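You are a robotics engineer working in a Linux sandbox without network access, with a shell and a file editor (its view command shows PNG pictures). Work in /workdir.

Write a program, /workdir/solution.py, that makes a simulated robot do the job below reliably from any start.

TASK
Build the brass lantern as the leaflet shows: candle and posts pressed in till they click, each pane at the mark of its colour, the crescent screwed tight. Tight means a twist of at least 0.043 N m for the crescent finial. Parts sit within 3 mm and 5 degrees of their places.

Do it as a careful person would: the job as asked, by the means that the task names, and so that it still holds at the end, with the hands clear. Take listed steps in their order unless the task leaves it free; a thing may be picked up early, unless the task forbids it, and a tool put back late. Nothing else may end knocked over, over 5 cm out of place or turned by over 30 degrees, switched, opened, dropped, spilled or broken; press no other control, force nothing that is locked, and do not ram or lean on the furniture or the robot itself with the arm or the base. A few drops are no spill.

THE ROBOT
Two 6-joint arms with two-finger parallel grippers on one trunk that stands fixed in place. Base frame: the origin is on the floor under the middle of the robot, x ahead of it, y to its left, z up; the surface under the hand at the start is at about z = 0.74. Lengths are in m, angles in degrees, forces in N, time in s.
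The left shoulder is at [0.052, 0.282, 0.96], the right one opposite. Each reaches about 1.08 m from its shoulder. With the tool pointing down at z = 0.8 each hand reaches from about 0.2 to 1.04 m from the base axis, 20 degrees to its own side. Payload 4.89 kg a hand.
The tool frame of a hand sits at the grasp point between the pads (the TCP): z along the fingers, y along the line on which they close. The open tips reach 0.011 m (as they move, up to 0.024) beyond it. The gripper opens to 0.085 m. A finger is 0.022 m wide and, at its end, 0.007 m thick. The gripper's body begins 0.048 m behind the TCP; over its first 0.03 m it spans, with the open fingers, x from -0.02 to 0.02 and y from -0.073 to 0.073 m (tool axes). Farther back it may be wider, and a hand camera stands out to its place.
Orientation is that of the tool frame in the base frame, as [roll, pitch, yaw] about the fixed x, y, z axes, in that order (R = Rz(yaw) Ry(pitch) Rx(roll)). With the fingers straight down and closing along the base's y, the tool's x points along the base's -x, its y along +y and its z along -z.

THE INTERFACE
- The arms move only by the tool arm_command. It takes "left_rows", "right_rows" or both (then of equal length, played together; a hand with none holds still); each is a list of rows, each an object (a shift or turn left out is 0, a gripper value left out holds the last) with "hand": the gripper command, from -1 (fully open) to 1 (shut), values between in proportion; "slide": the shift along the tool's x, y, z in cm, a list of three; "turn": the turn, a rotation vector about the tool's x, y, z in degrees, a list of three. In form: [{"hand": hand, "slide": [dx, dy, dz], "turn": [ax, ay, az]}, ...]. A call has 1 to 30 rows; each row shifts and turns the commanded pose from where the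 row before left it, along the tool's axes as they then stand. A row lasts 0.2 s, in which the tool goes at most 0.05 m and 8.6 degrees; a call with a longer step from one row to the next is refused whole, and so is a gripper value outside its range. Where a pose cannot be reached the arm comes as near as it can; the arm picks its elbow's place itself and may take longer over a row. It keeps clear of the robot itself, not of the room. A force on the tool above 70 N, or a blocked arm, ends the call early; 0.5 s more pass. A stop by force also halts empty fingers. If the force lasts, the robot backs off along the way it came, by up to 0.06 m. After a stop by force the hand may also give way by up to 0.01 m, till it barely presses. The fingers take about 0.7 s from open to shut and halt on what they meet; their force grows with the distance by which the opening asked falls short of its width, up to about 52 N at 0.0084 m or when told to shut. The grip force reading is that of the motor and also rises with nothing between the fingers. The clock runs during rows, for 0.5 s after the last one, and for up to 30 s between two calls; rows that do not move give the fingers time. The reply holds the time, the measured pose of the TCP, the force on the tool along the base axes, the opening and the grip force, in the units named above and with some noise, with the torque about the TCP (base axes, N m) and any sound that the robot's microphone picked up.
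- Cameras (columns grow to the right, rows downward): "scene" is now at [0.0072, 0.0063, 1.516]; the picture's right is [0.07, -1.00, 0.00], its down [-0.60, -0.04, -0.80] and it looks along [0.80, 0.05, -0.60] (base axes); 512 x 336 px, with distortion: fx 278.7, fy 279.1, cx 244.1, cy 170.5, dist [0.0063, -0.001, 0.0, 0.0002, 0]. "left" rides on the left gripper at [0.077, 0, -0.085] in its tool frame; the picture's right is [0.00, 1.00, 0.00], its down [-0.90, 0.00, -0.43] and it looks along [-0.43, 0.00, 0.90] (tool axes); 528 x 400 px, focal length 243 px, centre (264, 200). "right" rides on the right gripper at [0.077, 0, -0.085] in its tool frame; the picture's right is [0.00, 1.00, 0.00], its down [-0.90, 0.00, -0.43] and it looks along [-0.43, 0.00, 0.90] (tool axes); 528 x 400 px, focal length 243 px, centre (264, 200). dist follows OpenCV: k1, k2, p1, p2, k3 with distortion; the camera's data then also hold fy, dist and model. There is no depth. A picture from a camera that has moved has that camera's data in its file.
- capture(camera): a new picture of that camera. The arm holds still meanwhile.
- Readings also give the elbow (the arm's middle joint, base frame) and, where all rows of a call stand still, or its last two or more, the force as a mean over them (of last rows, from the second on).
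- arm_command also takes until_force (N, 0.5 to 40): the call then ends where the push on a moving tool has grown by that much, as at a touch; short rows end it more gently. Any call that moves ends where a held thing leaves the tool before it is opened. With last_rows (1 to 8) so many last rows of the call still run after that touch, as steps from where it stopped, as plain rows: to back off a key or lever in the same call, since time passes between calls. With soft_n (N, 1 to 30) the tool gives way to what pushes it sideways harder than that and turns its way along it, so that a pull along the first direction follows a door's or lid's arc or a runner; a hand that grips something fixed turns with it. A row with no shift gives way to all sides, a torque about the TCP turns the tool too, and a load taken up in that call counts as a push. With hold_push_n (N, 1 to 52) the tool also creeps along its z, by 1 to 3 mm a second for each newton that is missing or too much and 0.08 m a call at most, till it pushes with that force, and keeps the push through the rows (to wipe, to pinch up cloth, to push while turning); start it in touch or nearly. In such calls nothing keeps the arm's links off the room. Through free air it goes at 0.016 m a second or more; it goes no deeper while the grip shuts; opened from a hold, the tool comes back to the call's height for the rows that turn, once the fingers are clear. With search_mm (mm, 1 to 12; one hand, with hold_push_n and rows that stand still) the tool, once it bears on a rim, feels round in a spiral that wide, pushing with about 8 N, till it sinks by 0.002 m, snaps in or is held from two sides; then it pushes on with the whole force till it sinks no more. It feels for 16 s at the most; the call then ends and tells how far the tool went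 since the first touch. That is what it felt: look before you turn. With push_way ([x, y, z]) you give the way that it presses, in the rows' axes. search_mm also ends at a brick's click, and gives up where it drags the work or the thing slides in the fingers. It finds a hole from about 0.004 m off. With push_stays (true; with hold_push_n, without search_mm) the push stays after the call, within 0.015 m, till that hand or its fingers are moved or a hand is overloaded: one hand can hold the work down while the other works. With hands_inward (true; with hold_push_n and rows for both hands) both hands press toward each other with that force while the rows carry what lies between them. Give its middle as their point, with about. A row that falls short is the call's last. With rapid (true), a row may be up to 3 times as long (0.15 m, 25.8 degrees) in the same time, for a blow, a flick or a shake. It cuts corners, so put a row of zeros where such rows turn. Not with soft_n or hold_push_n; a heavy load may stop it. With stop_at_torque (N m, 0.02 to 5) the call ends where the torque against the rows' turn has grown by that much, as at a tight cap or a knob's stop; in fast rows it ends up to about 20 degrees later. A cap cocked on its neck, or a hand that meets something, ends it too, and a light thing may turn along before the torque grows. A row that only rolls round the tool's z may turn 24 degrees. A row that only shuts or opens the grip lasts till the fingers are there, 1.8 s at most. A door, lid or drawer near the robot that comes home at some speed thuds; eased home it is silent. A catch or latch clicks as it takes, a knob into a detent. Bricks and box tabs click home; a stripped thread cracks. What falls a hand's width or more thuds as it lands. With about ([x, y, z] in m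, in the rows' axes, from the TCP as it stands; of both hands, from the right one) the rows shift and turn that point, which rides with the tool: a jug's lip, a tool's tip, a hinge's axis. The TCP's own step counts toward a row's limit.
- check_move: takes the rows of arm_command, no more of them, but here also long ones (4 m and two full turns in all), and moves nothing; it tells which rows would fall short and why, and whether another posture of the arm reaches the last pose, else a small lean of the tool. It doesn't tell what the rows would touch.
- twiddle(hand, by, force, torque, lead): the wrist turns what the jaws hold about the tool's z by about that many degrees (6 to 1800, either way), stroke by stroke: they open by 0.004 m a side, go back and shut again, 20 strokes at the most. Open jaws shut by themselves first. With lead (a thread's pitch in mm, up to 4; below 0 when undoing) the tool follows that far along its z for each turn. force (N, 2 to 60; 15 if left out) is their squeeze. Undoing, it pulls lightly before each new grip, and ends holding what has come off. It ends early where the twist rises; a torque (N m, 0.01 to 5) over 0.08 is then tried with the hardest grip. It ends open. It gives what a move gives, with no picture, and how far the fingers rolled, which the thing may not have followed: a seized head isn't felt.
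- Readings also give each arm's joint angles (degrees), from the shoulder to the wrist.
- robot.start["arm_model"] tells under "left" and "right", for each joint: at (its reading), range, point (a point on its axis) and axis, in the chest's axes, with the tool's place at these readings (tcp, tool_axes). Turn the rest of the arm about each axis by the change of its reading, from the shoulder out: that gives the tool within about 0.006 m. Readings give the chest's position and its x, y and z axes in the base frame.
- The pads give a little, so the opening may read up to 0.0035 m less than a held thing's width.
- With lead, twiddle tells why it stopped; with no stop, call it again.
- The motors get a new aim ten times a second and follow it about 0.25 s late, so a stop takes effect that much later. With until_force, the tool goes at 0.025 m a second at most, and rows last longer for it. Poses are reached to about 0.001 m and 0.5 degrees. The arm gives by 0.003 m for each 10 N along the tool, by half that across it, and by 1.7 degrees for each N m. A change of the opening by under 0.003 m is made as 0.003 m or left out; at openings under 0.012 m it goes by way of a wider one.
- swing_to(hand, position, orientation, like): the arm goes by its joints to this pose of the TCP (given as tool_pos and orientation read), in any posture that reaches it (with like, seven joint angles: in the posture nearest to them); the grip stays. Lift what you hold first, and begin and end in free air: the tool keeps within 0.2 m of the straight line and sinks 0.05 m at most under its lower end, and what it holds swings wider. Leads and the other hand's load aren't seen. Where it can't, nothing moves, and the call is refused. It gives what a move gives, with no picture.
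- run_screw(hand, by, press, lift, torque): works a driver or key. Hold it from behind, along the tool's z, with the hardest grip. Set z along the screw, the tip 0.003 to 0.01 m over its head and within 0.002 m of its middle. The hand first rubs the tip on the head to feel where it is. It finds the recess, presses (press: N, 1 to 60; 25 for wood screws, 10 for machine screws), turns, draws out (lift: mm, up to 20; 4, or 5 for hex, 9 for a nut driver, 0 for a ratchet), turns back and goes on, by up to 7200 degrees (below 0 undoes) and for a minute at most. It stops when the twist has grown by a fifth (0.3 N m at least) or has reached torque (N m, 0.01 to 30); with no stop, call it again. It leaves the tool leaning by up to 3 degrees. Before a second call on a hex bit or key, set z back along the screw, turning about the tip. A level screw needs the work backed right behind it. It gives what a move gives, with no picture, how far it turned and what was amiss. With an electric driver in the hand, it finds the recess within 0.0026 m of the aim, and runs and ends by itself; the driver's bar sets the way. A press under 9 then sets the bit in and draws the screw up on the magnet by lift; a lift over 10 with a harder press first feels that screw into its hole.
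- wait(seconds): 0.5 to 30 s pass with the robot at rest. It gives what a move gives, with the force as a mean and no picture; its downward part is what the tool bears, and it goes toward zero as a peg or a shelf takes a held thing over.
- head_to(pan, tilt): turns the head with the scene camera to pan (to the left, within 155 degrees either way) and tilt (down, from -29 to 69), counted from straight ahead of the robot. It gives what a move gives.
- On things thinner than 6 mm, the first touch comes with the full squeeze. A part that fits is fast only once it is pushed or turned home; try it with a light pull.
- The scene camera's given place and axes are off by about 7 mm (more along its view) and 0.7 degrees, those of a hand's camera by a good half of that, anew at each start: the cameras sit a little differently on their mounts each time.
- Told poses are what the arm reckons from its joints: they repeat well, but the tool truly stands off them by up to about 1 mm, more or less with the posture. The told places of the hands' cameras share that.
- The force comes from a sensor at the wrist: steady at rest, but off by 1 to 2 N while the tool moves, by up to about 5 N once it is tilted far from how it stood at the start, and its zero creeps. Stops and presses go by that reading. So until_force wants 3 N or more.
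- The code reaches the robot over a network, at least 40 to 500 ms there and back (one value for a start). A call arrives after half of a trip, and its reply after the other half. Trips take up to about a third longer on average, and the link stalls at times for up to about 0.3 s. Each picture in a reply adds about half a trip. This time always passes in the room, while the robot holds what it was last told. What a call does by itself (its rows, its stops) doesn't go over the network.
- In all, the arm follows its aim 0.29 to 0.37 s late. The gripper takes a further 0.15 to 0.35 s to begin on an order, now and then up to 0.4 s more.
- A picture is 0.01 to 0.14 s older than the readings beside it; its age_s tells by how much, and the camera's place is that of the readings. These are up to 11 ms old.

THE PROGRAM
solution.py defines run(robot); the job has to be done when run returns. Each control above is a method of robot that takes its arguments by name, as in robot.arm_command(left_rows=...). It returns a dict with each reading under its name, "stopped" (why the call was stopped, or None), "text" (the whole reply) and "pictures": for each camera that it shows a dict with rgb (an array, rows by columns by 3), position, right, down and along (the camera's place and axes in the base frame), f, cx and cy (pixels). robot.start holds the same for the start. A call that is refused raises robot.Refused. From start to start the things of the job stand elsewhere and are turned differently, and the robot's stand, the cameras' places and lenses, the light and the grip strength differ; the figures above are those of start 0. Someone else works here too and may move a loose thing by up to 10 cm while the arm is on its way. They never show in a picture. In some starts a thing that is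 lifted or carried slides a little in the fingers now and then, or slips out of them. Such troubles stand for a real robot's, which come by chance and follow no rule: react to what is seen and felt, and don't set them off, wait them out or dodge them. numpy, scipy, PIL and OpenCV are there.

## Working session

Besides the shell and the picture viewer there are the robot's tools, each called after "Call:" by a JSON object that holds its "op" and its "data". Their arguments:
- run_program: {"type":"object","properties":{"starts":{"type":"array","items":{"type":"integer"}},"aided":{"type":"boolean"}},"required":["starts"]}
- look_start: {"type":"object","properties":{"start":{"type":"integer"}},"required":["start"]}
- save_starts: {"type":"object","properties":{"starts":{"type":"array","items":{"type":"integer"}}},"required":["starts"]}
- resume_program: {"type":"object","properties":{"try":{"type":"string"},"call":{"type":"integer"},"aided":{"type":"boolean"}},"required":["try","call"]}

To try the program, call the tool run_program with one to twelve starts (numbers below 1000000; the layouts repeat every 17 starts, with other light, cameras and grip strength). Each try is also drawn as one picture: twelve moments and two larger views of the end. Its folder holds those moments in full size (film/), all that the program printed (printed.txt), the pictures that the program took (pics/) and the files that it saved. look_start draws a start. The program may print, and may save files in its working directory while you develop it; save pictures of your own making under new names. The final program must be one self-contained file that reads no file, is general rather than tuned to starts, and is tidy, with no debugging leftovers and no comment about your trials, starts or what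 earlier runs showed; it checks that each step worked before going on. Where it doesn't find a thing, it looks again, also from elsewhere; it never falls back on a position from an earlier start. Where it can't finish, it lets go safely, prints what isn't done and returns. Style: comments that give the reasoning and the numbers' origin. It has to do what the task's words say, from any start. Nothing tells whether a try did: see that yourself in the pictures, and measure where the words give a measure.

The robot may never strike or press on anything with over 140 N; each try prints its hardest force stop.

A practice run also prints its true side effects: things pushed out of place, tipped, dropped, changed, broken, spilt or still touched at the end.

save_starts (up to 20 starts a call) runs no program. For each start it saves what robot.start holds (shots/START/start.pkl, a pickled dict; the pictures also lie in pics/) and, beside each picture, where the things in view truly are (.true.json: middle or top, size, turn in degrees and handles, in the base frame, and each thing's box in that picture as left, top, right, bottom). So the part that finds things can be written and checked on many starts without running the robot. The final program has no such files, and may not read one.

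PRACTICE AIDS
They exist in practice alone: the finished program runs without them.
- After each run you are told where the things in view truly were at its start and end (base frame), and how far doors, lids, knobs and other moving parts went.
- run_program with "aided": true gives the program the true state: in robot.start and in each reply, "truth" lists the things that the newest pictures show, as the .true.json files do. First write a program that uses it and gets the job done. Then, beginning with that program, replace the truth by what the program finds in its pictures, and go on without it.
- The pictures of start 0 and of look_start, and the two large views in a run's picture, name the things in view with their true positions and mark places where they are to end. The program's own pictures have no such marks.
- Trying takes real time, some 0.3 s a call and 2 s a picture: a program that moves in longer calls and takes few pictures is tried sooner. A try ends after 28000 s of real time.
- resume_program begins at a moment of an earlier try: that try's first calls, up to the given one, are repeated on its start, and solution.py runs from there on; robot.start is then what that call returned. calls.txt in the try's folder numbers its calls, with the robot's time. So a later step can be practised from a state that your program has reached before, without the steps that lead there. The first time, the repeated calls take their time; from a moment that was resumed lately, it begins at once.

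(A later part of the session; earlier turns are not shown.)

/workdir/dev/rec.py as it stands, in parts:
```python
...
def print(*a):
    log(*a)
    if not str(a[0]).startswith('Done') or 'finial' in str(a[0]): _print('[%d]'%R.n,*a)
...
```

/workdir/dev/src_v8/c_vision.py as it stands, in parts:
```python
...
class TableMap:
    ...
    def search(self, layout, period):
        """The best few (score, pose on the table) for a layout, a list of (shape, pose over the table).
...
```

Call:
{"op": "run_program", "data": {"starts": [209,210,211,212,213,214,215,216,217,218,219,220]}}

```text
start 209: the program ran to its end; ended at 1667 s after 783 calls; force stops 1, the hardest at 80 N; side effects: none; picture: runs/030_start209/film.png
truly, at the start (base frame, m): lantern base middle [0.885, -0.07, 0.754], turned -90.0 degrees; red pane middle [0.778, -0.311, 0.798], turned -93.0 degrees; green pane middle [0.835, -0.445, 0.798], turned -93.0 degrees; blue pane middle [0.774, -0.376, 0.798], turned -93.0 degrees; red pane middle [0.838, -0.38, 0.798], turned -93.0 degrees; green pane middle [0.771, -0.441, 0.798], turned -93.0 degrees; blue pane middle [0.841, -0.315, 0.798], turned -93.0 degrees; lantern crown middle [1.017, 0.232, 0.747], turned -12.0 degrees; lantern dome middle [0.946, -0.403, 0.781], turned 149.0 degrees; battery candle middle [0.873, 0.065, 0.758], turned 50.0 degrees; lantern post middle [0.82, 0.323, 0.806], turned -107.0 degrees; lantern post middle [0.804, 0.27, 0.806], turned -107.0 degrees; lantern post middle [0.788, 0.218, 0.806], turned -107.0 degrees; lantern post middle [0.874, 0.306, 0.806], turned -107.0 degrees; lantern post middle [0.858, 0.254, 0.806], turned -107.0 degrees; lantern post middle [0.841, 0.201,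 0.806], turned -107.0 degrees
truly, at the end (base frame, m): lantern base middle [0.72, -0.028, 0.754], turned -86.0 degrees; red pane middle [0.691, 0.013, 0.802], turned -146.0 degrees; green pane middle [0.769, -0.025, 0.802], turned -86.0 degrees; blue pane middle [0.742, 0.019, 0.802], turned -26.0 degrees; red pane middle [0.747, -0.07, 0.802], turned 34.0 degrees; green pane middle [0.667, -0.032, 0.802], turned -86.0 degrees; blue pane middle [0.698, -0.073, 0.802], turned -26.0 degrees; lantern crown middle [0.719, -0.029, 0.855], turned 34.0 degrees; lantern dome middle [0.915, -0.21, 0.773], turned -32.0 degrees; battery candle middle [0.72, -0.028, 0.784], turned 125.0 degrees; lantern post middle [0.772, -0.054, 0.811], turned -163.0 degrees; lantern post middle [0.671, -0.061, 0.811], turned -116.0 degrees; lantern post middle [0.724, -0.086, 0.811], turned -116.0 degrees; lantern post middle [0.716, 0.03, 0.811], turned -116.0 degrees; lantern post middle [0.768, 0.004, 0.811], turned -115.0 degrees; lantern post middle [0.667, -0.003, 0.811], turned -116.0 degrees
Done: base.
Done: candle.
Done: posts.
Trying again: the pane didn't go in.
Done: panes.
Done: crown.
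Done: dome.
Trying again: the finial slipped out of the left hand.
Trying again: the finial didn't go in.
Trying again: the finial can't be made out in the hand.
Trying again: the finial met something on the way to its place.
Trying again: the right arm was stopped: stopped in row 11 (right hand): the force on the tool passed its limit at 80 N (the readings are from after the stop); the commanded pose is now the measured one.
Trying again: the finial is to be gripped anew.
Trying again: the finial has shifted in the right hand.
Trying again: the finial has shifted in the right hand.
Trying again: the finial has shifted in the right hand.
Trying again: the finial is to be gripped anew.
Trying again: the finial has shifted in the right hand.
Trying again: the finial has shifted in the right hand.
Trying again: the finial has shifted in the right hand.
Giving up: the finial is to be gripped anew. Not done: finial.

start 210: the program ran to its end; ended at 1306 s after 691 calls; force stops 0; side effects: none; picture: runs/030_start210/film.png
truly, at the start (base frame, m): lantern base middle [0.847, -0.048, 0.754], turned -178.0 degrees; red pane middle [0.778, -0.257, 0.798], turned -114.0 degrees; green pane middle [0.783, -0.402, 0.798], turned -114.0 degrees; blue pane middle [0.751, -0.317, 0.798], turned -114.0 degrees; red pane middle [0.81, -0.343, 0.798], turned -114.0 degrees; green pane middle [0.725, -0.376, 0.798], turned -114.0 degrees; blue pane middle [0.837, -0.284, 0.798], turned -114.0 degrees; lantern crown middle [0.981, 0.14, 0.747], turned -79.0 degrees; lantern dome middle [0.985, -0.341, 0.781], turned -98.0 degrees; battery candle middle [0.753, 0.128, 0.758], turned -2.0 degrees; lantern post middle [0.724, 0.329, 0.806], turned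 -73.0 degrees; lantern post middle [0.74, 0.276, 0.806], turned -73.0 degrees; lantern post middle [0.756, 0.223, 0.806], turned -73.0 degrees; lantern post middle [0.777, 0.345, 0.806], turned -73.0 degrees; lantern post middle [0.793, 0.292, 0.806], turned -73.0 degrees; lantern post middle [0.81, 0.24, 0.806], turned -73.0 degrees
truly, at the end (base frame, m): lantern base middle [0.786, -0.002, 0.754], turned 178.0 degrees; green pane middle [0.785, -0.052, 0.802], turned -1.0 degrees; blue pane middle [0.744, 0.025, 0.802], turned -122.0 degrees; red pane middle [0.742, -0.026, 0.802], turned -61.0 degrees; lantern crown middle [0.786, -0.002, 0.855], turned -63.0 degrees; lantern dome middle [0.786, -0.002, 0.896], turned -65.0 degrees; battery candle middle [0.786, -0.002, 0.784], turned 120.0 degrees; lantern post middle [0.814, -0.053, 0.811], turned -92.0 degrees; lantern post middle [0.756, -0.052, 0.811], turned -92.0 degrees; lantern post middle [0.728, -0.001, 0.811], turned -103.0 degrees; lantern post middle [0.817, 0.047, 0.811], turned -91.0 degrees; lantern post middle [0.759, 0.049, 0.811], turned -77.0 degrees; crescent finial middle [0.786, -0.002, 0.952], turned -64.0 degrees; drilled block middle [0.767, 0.284, 0.752], turned -73.0 degrees; grooved block middle [0.781, -0.33, 0.753], turned -114.0 degrees
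Done: base.
Done: candle.
Done: posts.
Trying again: the pane didn't go in.
Done: panes.
Done: crown.
Done: dome.
Done: finial.

start 211: the program ran to its end; ended at 1699 s after 809 calls; force stops 0; side effects: none; picture: runs/030_start211/film.png
truly, at the start (base frame, m): lantern base middle [0.913, -0.179, 0.754], turned -145.0 degrees; red pane middle [0.847, -0.369, 0.798], turned -90.0 degrees; green pane middle [0.912, -0.498, 0.798], turned -90.0 degrees; blue pane middle [0.848, -0.434, 0.798], turned -90.0 degrees; red pane middle [0.912, -0.433, 0.798], turned -90.0 degrees; green pane middle [0.848, -0.499, 0.798], turned -90.0 degrees; blue pane middle [0.911, -0.368, 0.798], turned -90.0 degrees; lantern crown middle [1.005, 0.018, 0.747], turned -90.0 degrees; lantern dome middle [0.734, -0.165, 0.781], turned -165.0 degrees; battery candle middle [0.897, 0.077, 0.758], turned -75.0 degrees; lantern post middle [0.73, 0.108, 0.806], turned -94.0 degrees; lantern post middle [0.727, 0.053, 0.806], turned -94.0 degrees; lantern post middle [0.724, -0.002, 0.806], turned -94.0 degrees; lantern post middle [0.786, 0.104, 0.806], turned -94.0 degrees; lantern post middle [0.783, 0.049, 0.806], turned -94.0 degrees; lantern post middle [0.779, -0.006, 0.806], turned -94.0 degrees
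truly, at the end (base frame, m): lantern base middle [0.681, -0.15, 0.754], turned -146.0 degrees; blue pane middle [0.628, -0.155, 0.802], turned -86.0 degrees; red pane middle [0.66, -0.196, 0.802], turned -25.0 degrees; green pane middle [0.653, -0.109, 0.802], turned -146.0 degrees; lantern crown middle [0.68, -0.151, 0.855], turned -86.0 degrees; lantern dome middle [0.68, -0.151, 0.896], turned -147.0 degrees; lantern post middle [0.633, -0.183, 0.811], turned -116.0 degrees; lantern post middle [0.685, -0.208, 0.811], turned -116.0 degrees; lantern post middle [0.676, -0.093, 0.811], turned -116.0 degrees; lantern post middle [0.628, -0.125, 0.811], turned -119.0 degrees; crescent finial middle [1.057, -0.081, 0.748], turned -9.0 degrees; grooved block middle [0.88, -0.433, 0.753], turned -90.0 degrees; drilled block middle [0.755, 0.051, 0.752], turned -94.0 degrees
Done: base.
Done: candle.
Done: posts.
Done: panes.
Done: crown.
Done: dome.
Trying again: the finial can't be put in as it is held.
Trying again: the finial slipped out of the left hand.
Trying again: the finial had to be drawn into the open.
Trying again: the finial had to be drawn into the open.
Trying again: the finial had to be drawn into the open.
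Trying again: the finial had to be drawn into the open.
Trying again: the finial had to be drawn into the open.
Trying again: the finial had to be drawn into the open.
Trying again: the finial had to be drawn into the open.
Trying again: the finial had to be drawn into the open.
Trying again: the finial had to be drawn into the open.
Trying again: the finial had to be drawn into the open.
Trying again: the finial had to be drawn into the open.
Giving up: the finial had to be drawn into the open. Not done: finial.

start 212: the program ran to its end; ended at 1262 s after 686 calls; force stops 0; side effects: none; picture: runs/030_start212/film.png
truly, at the start (base frame, m): lantern base middle [0.882, -0.037, 0.754], turned 102.0 degrees; red pane middle [0.782, -0.187, 0.798], turned -98.0 degrees; green pane middle [0.828, -0.324, 0.798], turned -98.0 degrees; blue pane middle [0.773, -0.251, 0.798], turned -98.0 degrees; red pane middle [0.837, -0.26, 0.798], turned -98.0 degrees; green pane middle [0.765, -0.316, 0.798], turned -98.0 degrees; blue pane middle [0.845, -0.195, 0.798], turned -98.0 degrees; lantern crown middle [1.019, 0.245, 0.747], turned -62.0 degrees; lantern dome middle [0.983, -0.313, 0.781], turned 118.0 degrees; battery candle middle [0.77, 0.147, 0.758], turned -74.0 degrees; lantern post middle [0.744, 0.339, 0.806], turned -57.0 degrees; lantern post middle [0.774, 0.293, 0.806], turned -57.0 degrees; lantern post middle [0.804, 0.247, 0.806], turned -57.0 degrees; lantern post middle [0.791, 0.369, 0.806], turned -57.0 degrees; lantern post middle [0.821, 0.323, 0.806], turned -57.0 degrees; lantern post middle [0.851, 0.278, 0.806], turned -57.0 degrees
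truly, at the end (base frame, m): lantern base middle [0.765, -0.003, 0.754], turned 97.0 degrees; red pane middle [0.734, 0.037, 0.802], turned -143.0 degrees; green pane middle [0.715, -0.009, 0.802], turned -83.0 degrees; red pane middle [0.796, -0.045, 0.802], turned -143.0 degrees; blue pane middle [0.746, -0.049, 0.802], turned 157.0 degrees; lantern crown middle [0.765, -0.003, 0.855], turned -84.0 degrees; lantern dome middle [0.765, -0.003, 0.896], turned 154.0 degrees; battery candle middle [0.765, -0.003, 0.784], turned 97.0 degrees; lantern post middle [0.772, -0.06, 0.811], turned -86.0 degrees; lantern post middle [0.719, -0.038, 0.811], turned -82.0 degrees; lantern post middle [0.712, 0.02, 0.811], turned -84.0 degrees; lantern post middle [0.818, -0.026, 0.811], turned -86.0 degrees; lantern post middle [0.758, 0.055, 0.811], turned -82.0 degrees; crescent finial middle [0.765, -0.003, 0.952], turned -55.0 degrees; drilled block middle [0.797, 0.308, 0.752], turned -57.0 degrees; grooved block middle [0.805, -0.255, 0.753], turned -98.0 degrees
Done: base.
Done: candle.
Done: posts.
Trying again: the pane didn't go in.
Done: panes.
Done: crown.
Done: dome.
Done: finial.

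start 213: the program ran to its end; ended at 1310 s after 652 calls; force stops 0; side effects: none; picture: runs/030_start213/film.png
truly, at the start (base frame, m): lantern base middle [0.855, -0.048, 0.754], turned -83.0 degrees; red pane middle [0.86, -0.206, 0.798], turned -115.0 degrees; green pane middle [0.864, -0.351, 0.798], turned -115.0 degrees; blue pane middle [0.833, -0.265, 0.798], turned -115.0 degrees; red pane middle [0.891, -0.292, 0.798], turned -115.0 degrees; green pane middle [0.806, -0.325, 0.798], turned -115.0 degrees; blue pane middle [0.918, -0.233, 0.798], turned -115.0 degrees; lantern crown middle [1.026, 0.109, 0.747], turned -93.0 degrees; lantern dome middle [1.019, -0.072, 0.781], turned -23.0 degrees; battery candle middle [0.754, 0.094, 0.758], turned 50.0 degrees; lantern post middle [0.853, 0.342, 0.806], turned -85.0 degrees; lantern post middle [0.858, 0.287, 0.806], turned -85.0 degrees; lantern post middle [0.863, 0.233, 0.806], turned -85.0 degrees; lantern post middle [0.909, 0.347, 0.806], turned -85.0 degrees; lantern post middle [0.914, 0.292, 0.806], turned -85.0 degrees; lantern post middle [0.919, 0.238, 0.806], turned -85.0 degrees
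truly, at the end (base frame, m): lantern base middle [0.702, -0.066, 0.754], turned -83.0 degrees; red pane middle [0.671, -0.026, 0.802], turned -142.0 degrees; blue pane middle [0.721, -0.021, 0.802], turned 157.0 degrees; green pane middle [0.652, -0.072, 0.802], turned -83.0 degrees; blue pane middle [0.683, -0.112, 0.802], turned -23.0 degrees; lantern crown middle [0.702, -0.066, 0.855], turned -84.0 degrees; lantern dome middle [0.702, -0.066, 0.896], turned -26.0 degrees; battery candle middle [0.702, -0.066, 0.784], turned -174.0 degrees; lantern post middle [0.656, -0.101, 0.811], turned -174.0 degrees; lantern post middle [0.709, -0.123, 0.811], turned -173.0 degrees; lantern post middle [0.648, -0.043, 0.811], turned -113.0 degrees; lantern post middle [0.755, -0.088, 0.811], turned -113.0 degrees; lantern post middle [0.695, -0.008, 0.811], turned -113.0 degrees; lantern post middle [0.748, -0.031, 0.811], turned -113.0 degrees; crescent finial middle [0.702, -0.066, 0.952], turned -26.0 degrees; grooved block middle [0.862, -0.279, 0.753], turned -115.0 degrees
Done: base.
Done: candle.
Done: posts.
Done: panes.
Done: crown.
Done: dome.
Done: finial.

start 214: the program ran to its end; ended at 1333 s after 662 calls; force stops 0; side effects: none; picture: runs/030_start214/film.png
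truly, at the start (base frame, m): lantern base middle [0.844, -0.032, 0.754], turned 177.0 degrees; red pane middle [0.862, -0.18, 0.798], turned -89.0 degrees; green pane middle [0.929, -0.309, 0.798], turned -89.0 degrees; blue pane middle [0.863, -0.245, 0.798], turned -89.0 degrees; red pane middle [0.927, -0.244, 0.798], turned -89.0 degrees; green pane middle [0.865, -0.31, 0.798], turned -89.0 degrees; blue pane middle [0.926, -0.179, 0.798], turned -89.0 degrees; lantern crown middle [1.009, 0.162, 0.747], turned -78.0 degrees; lantern dome middle [1.027, -0.048, 0.781], turned -63.0 degrees; battery candle middle [0.873, 0.121, 0.758], turned 109.0 degrees; lantern post middle [0.814, 0.361, 0.806], turned -90.0 degrees; lantern post middle [0.815, 0.306, 0.806], turned -90.0 degrees; lantern post middle [0.815, 0.251, 0.806], turned -90.0 degrees; lantern post middle [0.87, 0.362, 0.806], turned -90.0 degrees; lantern post middle [0.871, 0.307, 0.806], turned -90.0 degrees; lantern post middle [0.871, 0.252, 0.806], turned -90.0 degrees
truly, at the end (base frame, m): lantern base middle [0.702, -0.107, 0.754], turned 172.0 degrees; red pane middle [0.656, -0.126, 0.802], turned -68.0 degrees; green pane middle [0.696, -0.159, 0.802], turned -8.0 degrees; blue pane middle [0.663, -0.076, 0.802], turned -128.0 degrees; red pane middle [0.749, -0.089, 0.802], turned -68.0 degrees; green pane middle [0.71, -0.057, 0.802], turned 172.0 degrees; lantern crown middle [0.702, -0.107, 0.855], turned -69.0 degrees; lantern dome middle [0.702, -0.107, 0.896], turned -71.0 degrees; battery candle middle [0.702, -0.107, 0.784], turned 82.0 degrees; lantern post middle [0.666, -0.153, 0.811], turned 172.0 degrees; lantern post middle [0.724, -0.161, 0.811], turned -158.0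 degrees; lantern post middle [0.645, -0.099, 0.811], turned -131.0 degrees; lantern post middle [0.76, -0.115, 0.811], turned -129.0 degrees; lantern post middle [0.681, -0.053, 0.811], turned -128.0 degrees; lantern post middle [0.738, -0.061, 0.811], turned -127.0 degrees; crescent finial middle [0.702, -0.107, 0.952], turned -41.0 degrees
Done: base.
Done: candle.
Done: posts.
Done: panes.
Done: crown.
Done: dome.
Done: finial.

start 215: the program ran to its end; ended at 1414 s after 667 calls; force stops 0; side effects: none; picture: runs/030_start215/film.png
truly, at the start (base frame, m): lantern base middle [0.769, 0.04, 0.754], turned -56.0 degrees; red pane middle [0.825, -0.126, 0.798], turned -87.0 degrees; green pane middle [0.896, -0.252, 0.798], turned -87.0 degrees; blue pane middle [0.829, -0.191, 0.798], turned -87.0 degrees; red pane middle [0.893, -0.187, 0.798], turned -87.0 degrees; green pane middle [0.832, -0.256, 0.798], turned -87.0 degrees; blue pane middle [0.889, -0.123, 0.798], turned -87.0 degrees; lantern crown middle [0.997, 0.251, 0.747], turned -89.0 degrees; lantern dome middle [1.012, -0.125, 0.781], turned 151.0 degrees; battery candle middle [0.865, 0.242, 0.758], turned 94.0 degrees; lantern post middle [0.837, 0.451, 0.806], turned -99.0 degrees; lantern post middle [0.828, 0.396, 0.806], turned -99.0 degrees; lantern post middle [0.819, 0.342, 0.806], turned -99.0 degrees; lantern post middle [0.892, 0.442, 0.806], turned -99.0 degrees; lantern post middle [0.883, 0.387, 0.806], turned -99.0 degrees; lantern post middle [0.875, 0.333, 0.806], turned -99.0 degrees
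truly, at the end (base frame, m): lantern base middle [0.723, 0.08, 0.754], turned -57.0 degrees; red pane middle [0.679, 0.103, 0.802], turned -117.0 degrees; green pane middle [0.682, 0.053, 0.802], turned -57.0 degrees; blue pane middle [0.727, 0.031, 0.802], turned 3.0 degrees; lantern crown middle [0.724, 0.08, 0.855], turned -57.0 degrees; lantern dome middle [0.724, 0.08, 0.896], turned -179.0 degrees; lantern post middle [0.666, 0.077, 0.811], turned -148.0 degrees; lantern post middle [0.755, 0.032, 0.811], turned -115.0 degrees; lantern post middle [0.697, 0.029, 0.811], turned -116.0 degrees; lantern post middle [0.692, 0.129, 0.811], turned -118.0 degrees; crescent finial middle [0.724, 0.08, 0.952], turned -59.0 degrees; drilled block middle [0.856, 0.392, 0.752], turned -99.0 degrees; grooved block middle [0.861, -0.189, 0.753], turned -87.0 degrees
Done: base.
Done: candle.
Done: posts.
Done: panes.
Done: crown.
Done: dome.
Done: finial.

start 216: the program ran to its end; ended at 84 s after 38 calls; force stops 0; side effects: none; picture: runs/030_start216/film.png
truly, at the start (base frame, m): lantern base middle [0.885, -0.02, 0.754], turned -90.0 degrees; red pane middle [0.846, -0.174, 0.798], turned -109.0 degrees; green pane middle [0.865, -0.318, 0.798], turned -109.0 degrees; blue pane middle [0.825, -0.235, 0.798], turned -109.0 degrees; red pane middle [0.886, -0.256, 0.798], turned -109.0 degrees; green pane middle [0.804, -0.297, 0.798], turned -109.0 degrees; blue pane middle [0.907, -0.195, 0.798], turned -109.0 degrees; lantern crown middle [1.013, 0.113, 0.747], turned -93.0 degrees; lantern dome middle [1.027, -0.193, 0.781], turned 3.0 degrees; battery candle middle [0.756, 0.118, 0.758], turned -16.0 degrees; lantern post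 middle [0.907, 0.364, 0.806], turned -100.0 degrees; lantern post middle [0.897, 0.31, 0.806], turned -100.0 degrees; lantern post middle [0.888, 0.256, 0.806], turned -100.0 degrees; lantern post middle [0.962, 0.354, 0.806], turned -100.0 degrees; lantern post middle [0.953, 0.3, 0.806], turned -100.0 degrees; lantern post middle [0.943, 0.246, 0.806], turned -100.0 degrees
truly, at the end (base frame, m): lantern base middle [0.967, -0.026, 0.754], turned -95.0 degrees; red pane middle [0.846, -0.174, 0.798], turned -109.0 degrees; green pane middle [0.865, -0.318, 0.798], turned -109.0 degrees; blue pane middle [0.825, -0.235, 0.798], turned -109.0 degrees; red pane middle [0.886, -0.256, 0.798], turned -109.0 degrees; green pane middle [0.804, -0.297, 0.798], turned -109.0 degrees; blue pane middle [0.907, -0.195, 0.798], turned -109.0 degrees; lantern crown middle [1.013, 0.113, 0.747], turned -93.0 degrees; lantern dome middle [1.027, -0.193, 0.781], turned 3.0 degrees; battery candle middle [0.756, 0.118, 0.758], turned -16.0 degrees; lantern post middle [0.907, 0.364, 0.806], turned -100.0 degrees; lantern post middle [0.897, 0.31, 0.806], turned -100.0 degrees; lantern post middle [0.888, 0.256, 0.806], turned -100.0 degrees; lantern post middle [0.962, 0.354, 0.806], turned -100.0 degrees; lantern post middle [0.953, 0.3, 0.806], turned -100.0 degrees; lantern post middle [0.943, 0.246, 0.806], turned -100.0 degrees
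Trying again: the base isn't where it was.
Trying again: no hand can grip the base.
Trying again: no hand can grip the base.
Trying again: no hand can grip the base.
Trying again: no hand can grip the base.
Trying again: no hand can grip the base.
Trying again: no hand can grip the base.
Trying again: no hand can grip the base.
Trying again: no hand can grip the base.
Trying again: no hand can grip the base.
Trying again: no hand can grip the base.
Trying again: no hand can grip the base.
Trying again: no hand can grip the base.
Giving up: no hand can grip the base. Not done: base, candle, posts, panes, crown, dome, finial.

start 217: the program ran to its end; ended at 1400 s after 697 calls; force stops 0; side effects: none; picture: runs/030_start217/film.png
truly, at the start (base frame, m): lantern base middle [0.857, 0.011, 0.754], turned -86.0 degrees; red pane middle [0.794, -0.228, 0.798], turned -77.0 degrees; green pane middle [0.885, -0.34, 0.798], turned -77.0 degrees; blue pane middle [0.808, -0.291, 0.798], turned -77.0 degrees; red pane middle [0.871, -0.277, 0.798], turned -77.0 degrees; green pane middle [0.823, -0.355, 0.798], turned -77.0 degrees; blue pane middle [0.857, -0.214, 0.798], turned -77.0 degrees; lantern crown middle [0.989, 0.194, 0.747], turned -81.0 degrees; lantern dome middle [0.994, -0.138, 0.781], turned 94.0 degrees; battery candle middle [0.692, 0.068, 0.758], turned 28.0 degrees; lantern post middle [0.79, 0.374, 0.806], turned -98.0 degrees; lantern post middle [0.782, 0.32, 0.806], turned -98.0 degrees; lantern post middle [0.774, 0.265, 0.806], turned -98.0 degrees; lantern post middle [0.846, 0.366, 0.806], turned -98.0 degrees; lantern post middle [0.838, 0.312, 0.806], turned -98.0 degrees; lantern post middle [0.83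, 0.257, 0.806], turned -98.0 degrees
truly, at the end (base frame, m): lantern base middle [0.724, 0.017, 0.754], turned -92.0 degrees; red pane middle [0.7, 0.061, 0.802], turned -152.0 degrees; red pane middle [0.746, -0.027, 0.802], turned 28.0 degrees; green pane middle [0.674, 0.02, 0.802], turned -92.0 degrees; blue pane middle [0.698, -0.026, 0.802], turned -33.0 degrees; lantern crown middle [0.725, 0.017, 0.855], turned -33.0 degrees; lantern dome middle [0.725, 0.017, 0.896], turned 85.0 degrees; lantern post middle [0.773, -0.014, 0.811], turned -91.0 degrees; lantern post middle [0.673, -0.01, 0.811], turned -93.0 degrees; lantern post middle [0.722, -0.041, 0.811], turned -93.0 degrees; lantern post middle [0.726, 0.075, 0.811], turned -124.0 degrees; lantern post middle [0.675, 0.048, 0.811], turned -120.0 degrees; crescent finial middle [0.725, 0.017, 0.952], turned -65.0 degrees; drilled block middle [0.81, 0.316, 0.752], turned -98.0 degrees; grooved block middle [0.84, -0.284, 0.753], turned -77.0 degrees
Done: base.
Done: candle.
Done: posts.
Done: panes.
Done: crown.
Done: dome.
Done: finial.

start 218: the program ran to its end; ended at 1334 s after 695 calls; force stops 0; side effects: none; picture: runs/030_start218/film.png
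truly, at the start (base frame, m): lantern base middle [0.863, -0.06, 0.754], turned -94.0 degrees; red pane middle [0.719, -0.314, 0.798], turned -73.0 degrees; green pane middle [0.819, -0.419, 0.798], turned -73.0 degrees; blue pane middle [0.739, -0.376, 0.798], turned -73.0 degrees; red pane middle [0.8, -0.357, 0.798], turned -73.0 degrees; green pane middle [0.758, -0.438, 0.798], turned -73.0 degrees; blue pane middle [0.78, -0.295, 0.798], turned -73.0 degrees; lantern crown middle [0.998, 0.132, 0.747], turned -98.0 degrees; lantern dome middle [1.01, -0.309, 0.781], turned 148.0 degrees; battery candle middle [0.736, 0.021, 0.758], turned -174.0 degrees; lantern post middle [0.828, 0.277, 0.806], turned -118.0 degrees; lantern post middle [0.802, 0.229, 0.806], turned -118.0 degrees; lantern post middle [0.776, 0.18, 0.806], turned -118.0 degrees; lantern post middle [0.878, 0.251, 0.806], turned -118.0 degrees; lantern post middle [0.852, 0.202, 0.806], turned -118.0 degrees; lantern post middle [0.826, 0.154, 0.806], turned -118.0 degrees
truly, at the end (base frame, m): lantern base middle [0.701, -0.107, 0.754], turned -95.0 degrees; red pane middle [0.681, -0.061, 0.802], turned -155.0 degrees; green pane middle [0.65, -0.102, 0.802], turned -95.0 degrees; blue pane middle [0.673, -0.148, 0.802], turned -35.0 degrees; lantern crown middle [0.702, -0.107, 0.855], turned -96.0 degrees; lantern dome middle [0.702, -0.107, 0.896], turned 142.0 degrees; battery candle middle [0.701, -0.107, 0.784], turned 118.0 degrees; lantern post middle [0.654, -0.073, 0.811], turned 166.0 degrees; lantern post middle [0.649, -0.131, 0.811], turned 175.0 degrees; lantern post middle [0.696, -0.164, 0.811], turned 174.0 degrees; lantern post middle [0.707, -0.049, 0.811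], turned -155.0 degrees; crescent finial middle [0.702, -0.107, 0.952], turned -68.0 degrees; grooved block middle [0.769, -0.367, 0.753], turned -73.0 degrees; drilled block middle [0.827, 0.216, 0.752], turned -118.0 degrees
Done: base.
Done: candle.
Done: posts.
Trying again: the pane slipped out of the right hand.
Done: panes.
Done: crown.
Done: dome.
Done: finial.

start 219: the program ran to its end; ended at 1615 s after 777 calls; force stops 0; side effects: none; picture: runs/030_start219/film.png
truly, at the start (base frame, m): lantern base middle [0.752, -0.037, 0.754], turned 85.0 degrees; red pane middle [0.706, -0.225, 0.798], turned -58.0 degrees; green pane middle [0.828, -0.302, 0.798], turned -58.0 degrees; blue pane middle [0.74, -0.281, 0.798], turned -58.0 degrees; red pane middle [0.794, -0.247, 0.798], turned -58.0 degrees; green pane middle [0.774, -0.336, 0.798], turned -58.0 degrees; blue pane middle [0.76, -0.192, 0.798], turned -58.0 degrees; lantern crown middle [0.956, 0.071, 0.747], turned 174.0 degrees; lantern dome middle [0.938, -0.264, 0.781], turned -99.0 degrees; battery candle middle [0.716, 0.123, 0.758], turned 101.0 degrees; lantern post middle [0.763, 0.35, 0.806], turned -120.0 degrees; lantern post middle [0.736, 0.302, 0.806], turned -120.0 degrees; lantern post middle [0.709, 0.254, 0.806], turned -120.0 degrees; lantern post middle [0.812, 0.322, 0.806], turned -120.0 degrees; lantern post middle [0.785, 0.274, 0.806], turned -120.0 degrees; lantern post middle [0.757, 0.226, 0.806], turned -120.0 degrees
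truly, at the end (base frame, m): lantern base middle [0.702, -0.024, 0.754], turned 82.0 degrees; red pane middle [0.683, 0.022, 0.802], turned 22.0 degrees; red pane middle [0.721, -0.071, 0.802], turned -157.0 degrees; green pane middle [0.652, -0.019, 0.802], turned -98.0 degrees; blue pane middle [0.67, -0.066, 0.802], turned -38.0 degrees; lantern crown middle [0.702, -0.024, 0.855], turned 141.0 degrees; lantern dome middle [0.702, -0.024, 0.896], turned -101.0 degrees; lantern post middle [0.656, 0.011, 0.811], turned -160.0 degrees; lantern post middle [0.648, -0.046, 0.811], turned 155.0 degrees; lantern post middle [0.694, -0.082, 0.811], turned 172.0 degrees; lantern post middle [0.71, 0.033, 0.811], turned -83.0 degrees; lantern post middle [0.748, -0.06, 0.811], turned -158.0 degrees; crescent finial middle [0.702, -0.024, 0.952], turned -70.0 degrees; drilled block middle [0.76, 0.288, 0.752], turned -120.0 degrees; grooved block middle [0.767, -0.264, 0.753], turned -58.0 degrees
Done: base.
Done: candle.
Trying again: the post slipped out of the left hand.
Done: posts.
Trying again: the pane slipped out of the right hand.
Trying again: the pane didn't go in.
Done: panes.
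Done: crown.
Trying again: the dome isn't where it was.
Done: dome.
Done: finial.

start 220: the program ran to its end; ended at 1375 s after 653 calls; force stops 0; side effects: none; picture: runs/030_start220/film.png
truly, at the start (base frame, m): lantern base middle [0.767, 0.018, 0.754], turned 7.0 degrees; red pane middle [0.884, -0.129, 0.798], turned -89.0 degrees; green pane middle [0.95, -0.258, 0.798], turned -89.0 degrees; blue pane middle [0.885, -0.194, 0.798], turned -89.0 degrees; red pane middle [0.949, -0.193, 0.798], turned -89.0 degrees; green pane middle [0.886, -0.259, 0.798], turned -89.0 degrees; blue pane middle [0.948, -0.128, 0.798], turned -89.0 degrees; lantern crown middle [1.007, 0.234, 0.747], turned -89.0 degrees; lantern dome middle [0.973, -0.01, 0.781], turned 157.0 degrees; battery candle middle [0.846, 0.148, 0.758], turned 111.0 degrees; lantern post middle [0.749, 0.437, 0.806], turned -83.0 degrees; lantern post middle [0.756, 0.382, 0.806], turned -83.0 degrees; lantern post middle [0.763, 0.328, 0.806], turned -83.0 degrees; lantern post middle [0.805, 0.444, 0.806], turned -83.0 degrees; lantern post middle [0.812, 0.389, 0.806], turned -83.0 degrees; lantern post middle [0.819, 0.335, 0.806], turned -83.0 degrees
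truly, at the end (base frame, m): lantern base middle [0.709, 0.0, 0.754], turned 8.0 degrees; red pane middle [0.671, -0.031, 0.802], turned -52.0 degrees; green pane middle [0.717, -0.052, 0.802], turned 8.0 degrees; blue pane middle [0.663, 0.019, 0.802], turned -112.0 degrees; green pane middle [0.703, 0.048, 0.802], turned -172.0 degrees; lantern crown middle [0.709, 0.0, 0.855], turned -53.0 degrees; lantern dome middle [0.709, 0.0, 0.896], turned 125.0 degrees; lantern post middle [0.687, -0.054, 0.811], turned -112.0 degrees; lantern post middle [0.745, -0.046, 0.811], turned -114.0 degrees; lantern post middle [0.652, -0.008, 0.811], turned -113.0 degrees; lantern post middle [0.674, 0.045, 0.811], turned -112.0 degrees; lantern post middle [0.731, 0.053, 0.811], turned -113.0 degrees; crescent finial middle [0.709, 0.0, 0.952], turned -25.0 degrees; drilled block middle [0.784, 0.386, 0.752], turned -83.0 degrees
Trying again: the base slipped out of the right hand.
Done: base.
Done: candle.
Done: posts.
Done: panes.
Done: crown.
Done: dome.
Done: finial.
```

View /workdir/runs/030_start209/film.png

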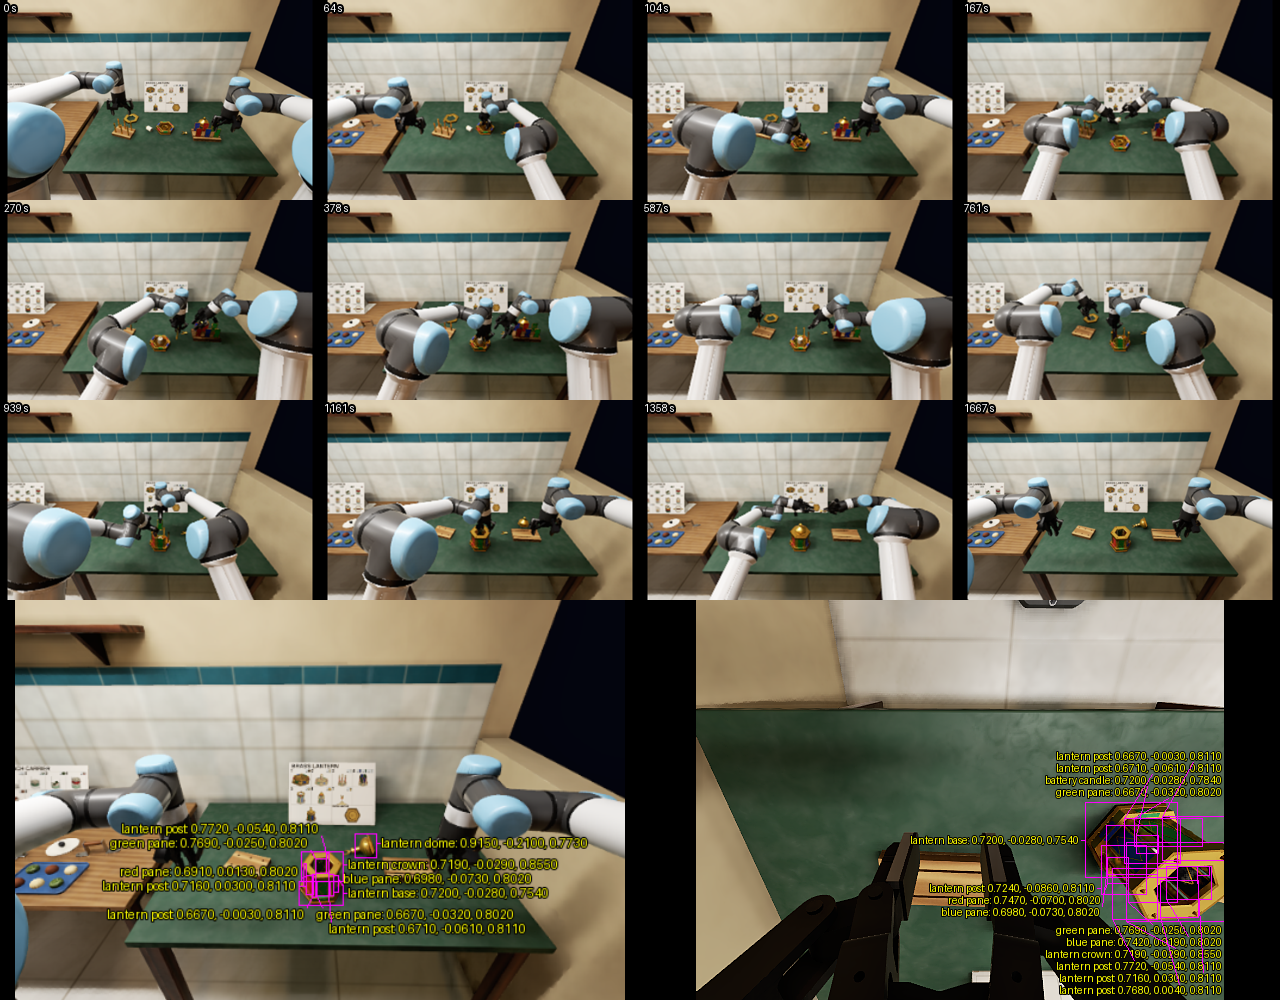

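```bash
cd /workdir && ls runs/030_start209 && head -c 1500 runs/030_start209/calls.txt && echo && sed -n '600,790p' runs/030_start209/calls.txt | cut -c1-160; ls runs/030_start209/pics | tail -5; cat runs/030_start209/pics/$(ls runs/030_start209/pics | grep json | tail -1)
```

```text
calls.txt
film
film.png
pics
printed.txt
solution.py
1 1.9 s arm_command
2 3.6 s arm_command
3 4.0 s capture
4 7.3 s arm_command
5 7.7 s capture
6 10.5 s arm_command
7 10.8 s capture
8 13.0 s arm_command
9 13.3 s capture
10 15.9 s arm_command
11 16.3 s capture
12 18.9 s arm_command
13 19.3 s capture
14 23.7 s arm_command
15 25.7 s arm_command
16 26.1 s capture
17 29.5 s arm_command
18 29.9 s capture
19 32.7 s arm_command
20 33.0 s capture
21 35.2 s arm_command
22 35.6 s capture
23 38.2 s arm_command
24 38.6 s capture
25 41.2 s arm_command
26 41.5 s capture
27 57.5 s arm_command
28 60.1 s arm_command
29 60.4 s capture
30 61.8 s arm_command
31 64.3 s arm_command
32 66.1 s arm_command
33 68.4 s arm_command
34 70.3 s arm_command
35 73.2 s arm_command
36 74.3 s arm_command
37 75.4 s arm_command
38 76.6 s arm_command
39 81.6 s arm_command
40 85.0 s arm_command
41 86.5 s arm_command
42 88.5 s arm_command
43 93.4 s arm_command
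44 97.4 s arm_command
45 97.7 s capture
46 100.6 s arm_command
47 100.9 s capture
48 103.5 s arm_command
49 103.9 s capture
50 107.5 s arm_command
51 107.9 s capture
52 110.3 s arm_command
53 110.7 s capture
54 115.0 s arm_command
55 118.8 s arm_command
56 120.5 s arm_command
57 120.8 s capture
58 123.8 s arm_command
59 124.2 s capture
60 126.8 s arm_command
61 127.1 s capture
62 130.8 s arm_command
63 131.1 s capture
64 133.5 s arm_command
65 133.9 s capture
66 136.0 s arm_command
67 140.1 s arm_command
68 140.5 s capture
69 141.9 s arm_command
70 144.4 s arm_command
71 146.1 s arm_command
72 147.9 s arm_command
600 1258.2 s arm_command
601 1260.7 s arm_command
602 1262.3 s arm_command
603 1264.0 s arm_command
604 1267.4 s arm_command
605 1269.2 s arm_command
606 1271.1 s arm_command
607 1276.8 s arm_command
608 1281.5 s arm_command
609 1285.9 s arm_command
610 1289.5 s arm_command
611 1291.6 s arm_command
612 1291.9 s capture
613 1293.9 s arm_command
614 1294.3 s capture
615 1298.0 s arm_command
616 1299.7 s arm_command
617 1300.1 s capture
618 1302.5 s arm_command
619 1302.8 s capture
620 1306.6 s arm_command
621 1306.9 s capture
622 1308.9 s arm_command
623 1309.3 s capture
624 1311.8 s arm_command
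625 1314.8 s arm_command
626 1315.2 s capture
627 1316.7 s arm_command
628 1319.3 s arm_command
629 1321.1 s arm_command
630 1322.6 s arm_command
631 1324.7 s arm_command
632 1331.0 s arm_command
633 1334.4 s arm_command
634 1336.2 s arm_command
635 1343.0 s arm_command
636 1343.4 s capture
637 1343.9 s capture
638 1345.4 s arm_command
639 1348.0 s arm_command
640 1349.5 s arm_command
641 1351.5 s arm_command
642 1354.8 s arm_command
643 1356.4 s arm_command
644 1358.3 s arm_command
645 1367.3 s arm_command
646 1374.3 s arm_command
647 1381.2 s arm_command
648 1385.2 s arm_command
649 1387.0 s arm_command
650 1387.3 s capture
651 1387.9 s capture
652 1393.8 s arm_command
653 1398.2 s arm_command
654 1398.5 s capture
655 1399.1 s capture
656 1401.0 s arm_command
657 1402.1 s arm_command
658 1403.3 s arm_command
659 1404.8 s arm_command
660 1407.6 s arm_command
661 1409.2 s arm_command
662 1411.0 s arm_command
663 1412.7 s arm_command
664 1414.5 s arm_command
665 1416.2 s arm_command
666 1418.0 s arm_command
667 1419.3 s arm_command
668 1420.9 s arm_command
669 1423.7 s arm_command
670 1424.4 s capture
671 1424.9 s capture
672 1431.2 s arm_command
673 1433.5 s arm_command
674 1433.8 s capture
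675 1434.4 s capture
676 1440.2 s arm_command
677 1443.3 s arm_command
678 1446.2 s arm_command
679 1450.9 s arm_command
680 1454.5 s arm_command
681 1455.7 s arm_command
682 1456.9 s arm_command
683 1458.1 s arm_command
684 1462.2 s arm_command
685 1465.2 s arm_command
686 1466.8 s arm_command
687 1468.8 s arm_command
688 1474.7 s arm_command
689 1478.1 s arm_command
690 1480.3 s arm_command
691 1480.7 s capture
692 1483.5 s arm_command
693 1483.8 s capture
694 1486.8 s arm_command
695 1487.1 s capture
696 1489.7 s arm_command
697 1490.0 s capture
698 1495.2 s arm_command
699 1495.6 s capture
700 1498.2 s arm_command
701 1498.5 s capture
702 1501.5 s arm_command
703 1501.9 s capture
704 1504.5 s arm_command
705 1504.9 s capture
706 1507.2 s arm_command
707 1509.9 s arm_command
708 1510.2 s capture
709 1511.6 s arm_command
710 1514.1 s arm_command
711 1515.9 s arm_command
712 1517.5 s arm_command
713 1519.6 s arm_command
714 1525.7 s arm_command
715 1527.9 s arm_command
716 1532.3 s arm_command
717 1532.6 s capture
718 1533.1 s capture
719 1536.7 s arm_command
720 1539.1 s arm_command
721 1539.4 s capture
722 1540.0 s capture
723 1542.8 s arm_command
724 1545.3 s arm_command
725 1545.6 s capture
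726 1546.2 s capture
727 1549.2 s arm_command
728 1550.3 s arm_command
729 1551.5 s arm_command
730 1552.6 s arm_command
731 1558.1 s arm_command
732 1561.4 s arm_command
733 1563.0 s arm_command
734 1565.0 s arm_command
735 1569.2 s arm_command
736 1573.7 s arm_command
737 1577.1 s arm_command
738 1579.0 s arm_command
739 1579.4 s capture
740 1582.1 s arm_command
741 1582.5 s capture
742 1585.4 s arm_command
743 1585.8 s capture
744 1588.4 s arm_command
745 1588.8 s capture
746 1593.9 s arm_command
747 1594.2 s capture
748 1596.9 s arm_command
749 1597.2 s capture
750 1600.2 s arm_command
751 1600.6 s capture
752 1603.2 s arm_command
753 1603.5 s capture
754 1605.9 s arm_command
755 1609.3 s arm_command
756 1609.7 s capture
757 1611.2 s arm_command
758 1613.7 s arm_command
759 1615.5 s arm_command
760 1617.1 s arm_command
761 1619.0 s arm_command
762 1624.4 s arm_command
763 1628.0 s arm_command
764 1628.4 s capture
765 1628.9 s capture
766 1631.4 s arm_command
767 1633.0 s arm_command
768 1633.4 s capture
769 1634.0 s capture
770 1636.5 s arm_command
771 1638.3 s arm_command
772 1638.6 s capture
773 1639.1 s capture
774 1644.0 s arm_command
775 1648.6 s arm_command
776 1649.8 s arm_command
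777 1651.0 s arm_command
778 1652.1 s arm_command
779 1656.2 s arm_command
780 1659.5 s arm_command
781 1660.9 s arm_command
782 1662.8 s arm_command
783 1667.3 s arm_command
832_right.png
835_left.json
835_left.png
836_right.json
836_right.png
{"position": [0.8816, -0.2964, 0.8285], "right": [-1.0, 0.0009, 0.0013], "down": [0.0015, 0.2167, 0.9762], "along": [0.0006, 0.9762, -0.2167], "f": 243.0, "cx": 264.0, "cy": 200.0, "age_s": 0.047}
```

```bash
cd /workdir && cat > dev/sheet.py <<'EOF'
# contact sheet of the last pictures of a clean run: sheet.py RUN firstcall lastcall
import sys,glob,re
from PIL import Image,ImageDraw
run,lo,hi=sys.argv[1],int(sys.argv[2]),int(sys.argv[3]); D=f'/workdir/runs/{run}'
caps=[int(l.split()[0]) for l in open(D+'/calls.txt') if 'capture' in l]
pics=sorted((p for p in glob.glob(D+'/pics/*.png') if not re.search(r'/000_',p)),key=lambda p:int(re.search(r'/(\d+)_[a-z]+.png',p)[1]))
assert len(caps)==len(pics),(len(caps),len(pics))
sel=[(n,p) for n,p in zip(caps,pics) if lo<=n<=hi]
W=3 if len(sel)<=9 else 4; w,h=(528,400) if W==3 else (440,333)
S=Image.new('RGB',(W*w,h*-(-len(sel)//W)))
for k,(n,p) in enumerate(sel):
    im=Image.open(p).convert('RGB').resize((w,h)); ImageDraw.Draw(im).text((4,4),f'{n} {p.split("/")[-1]}',fill='yellow'); S.paste(im,(k%W*w,k//W*h))
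S.save('/workdir/view/a.png'); print([(n,p.split('/')[-1]) for n,p in sel])
EOF
python dev/sheet.py 030_start209 636 675
```

```text
[(636, '695_right.png'), (637, '696_left.png'), (650, '710_right.png'), (651, '711_left.png'), (654, '714_right.png'), (655, '715_left.png'), (670, '730_right.png'), (671, '731_left.png'), (674, '735_right.png'), (675, '736_left.png')]
```

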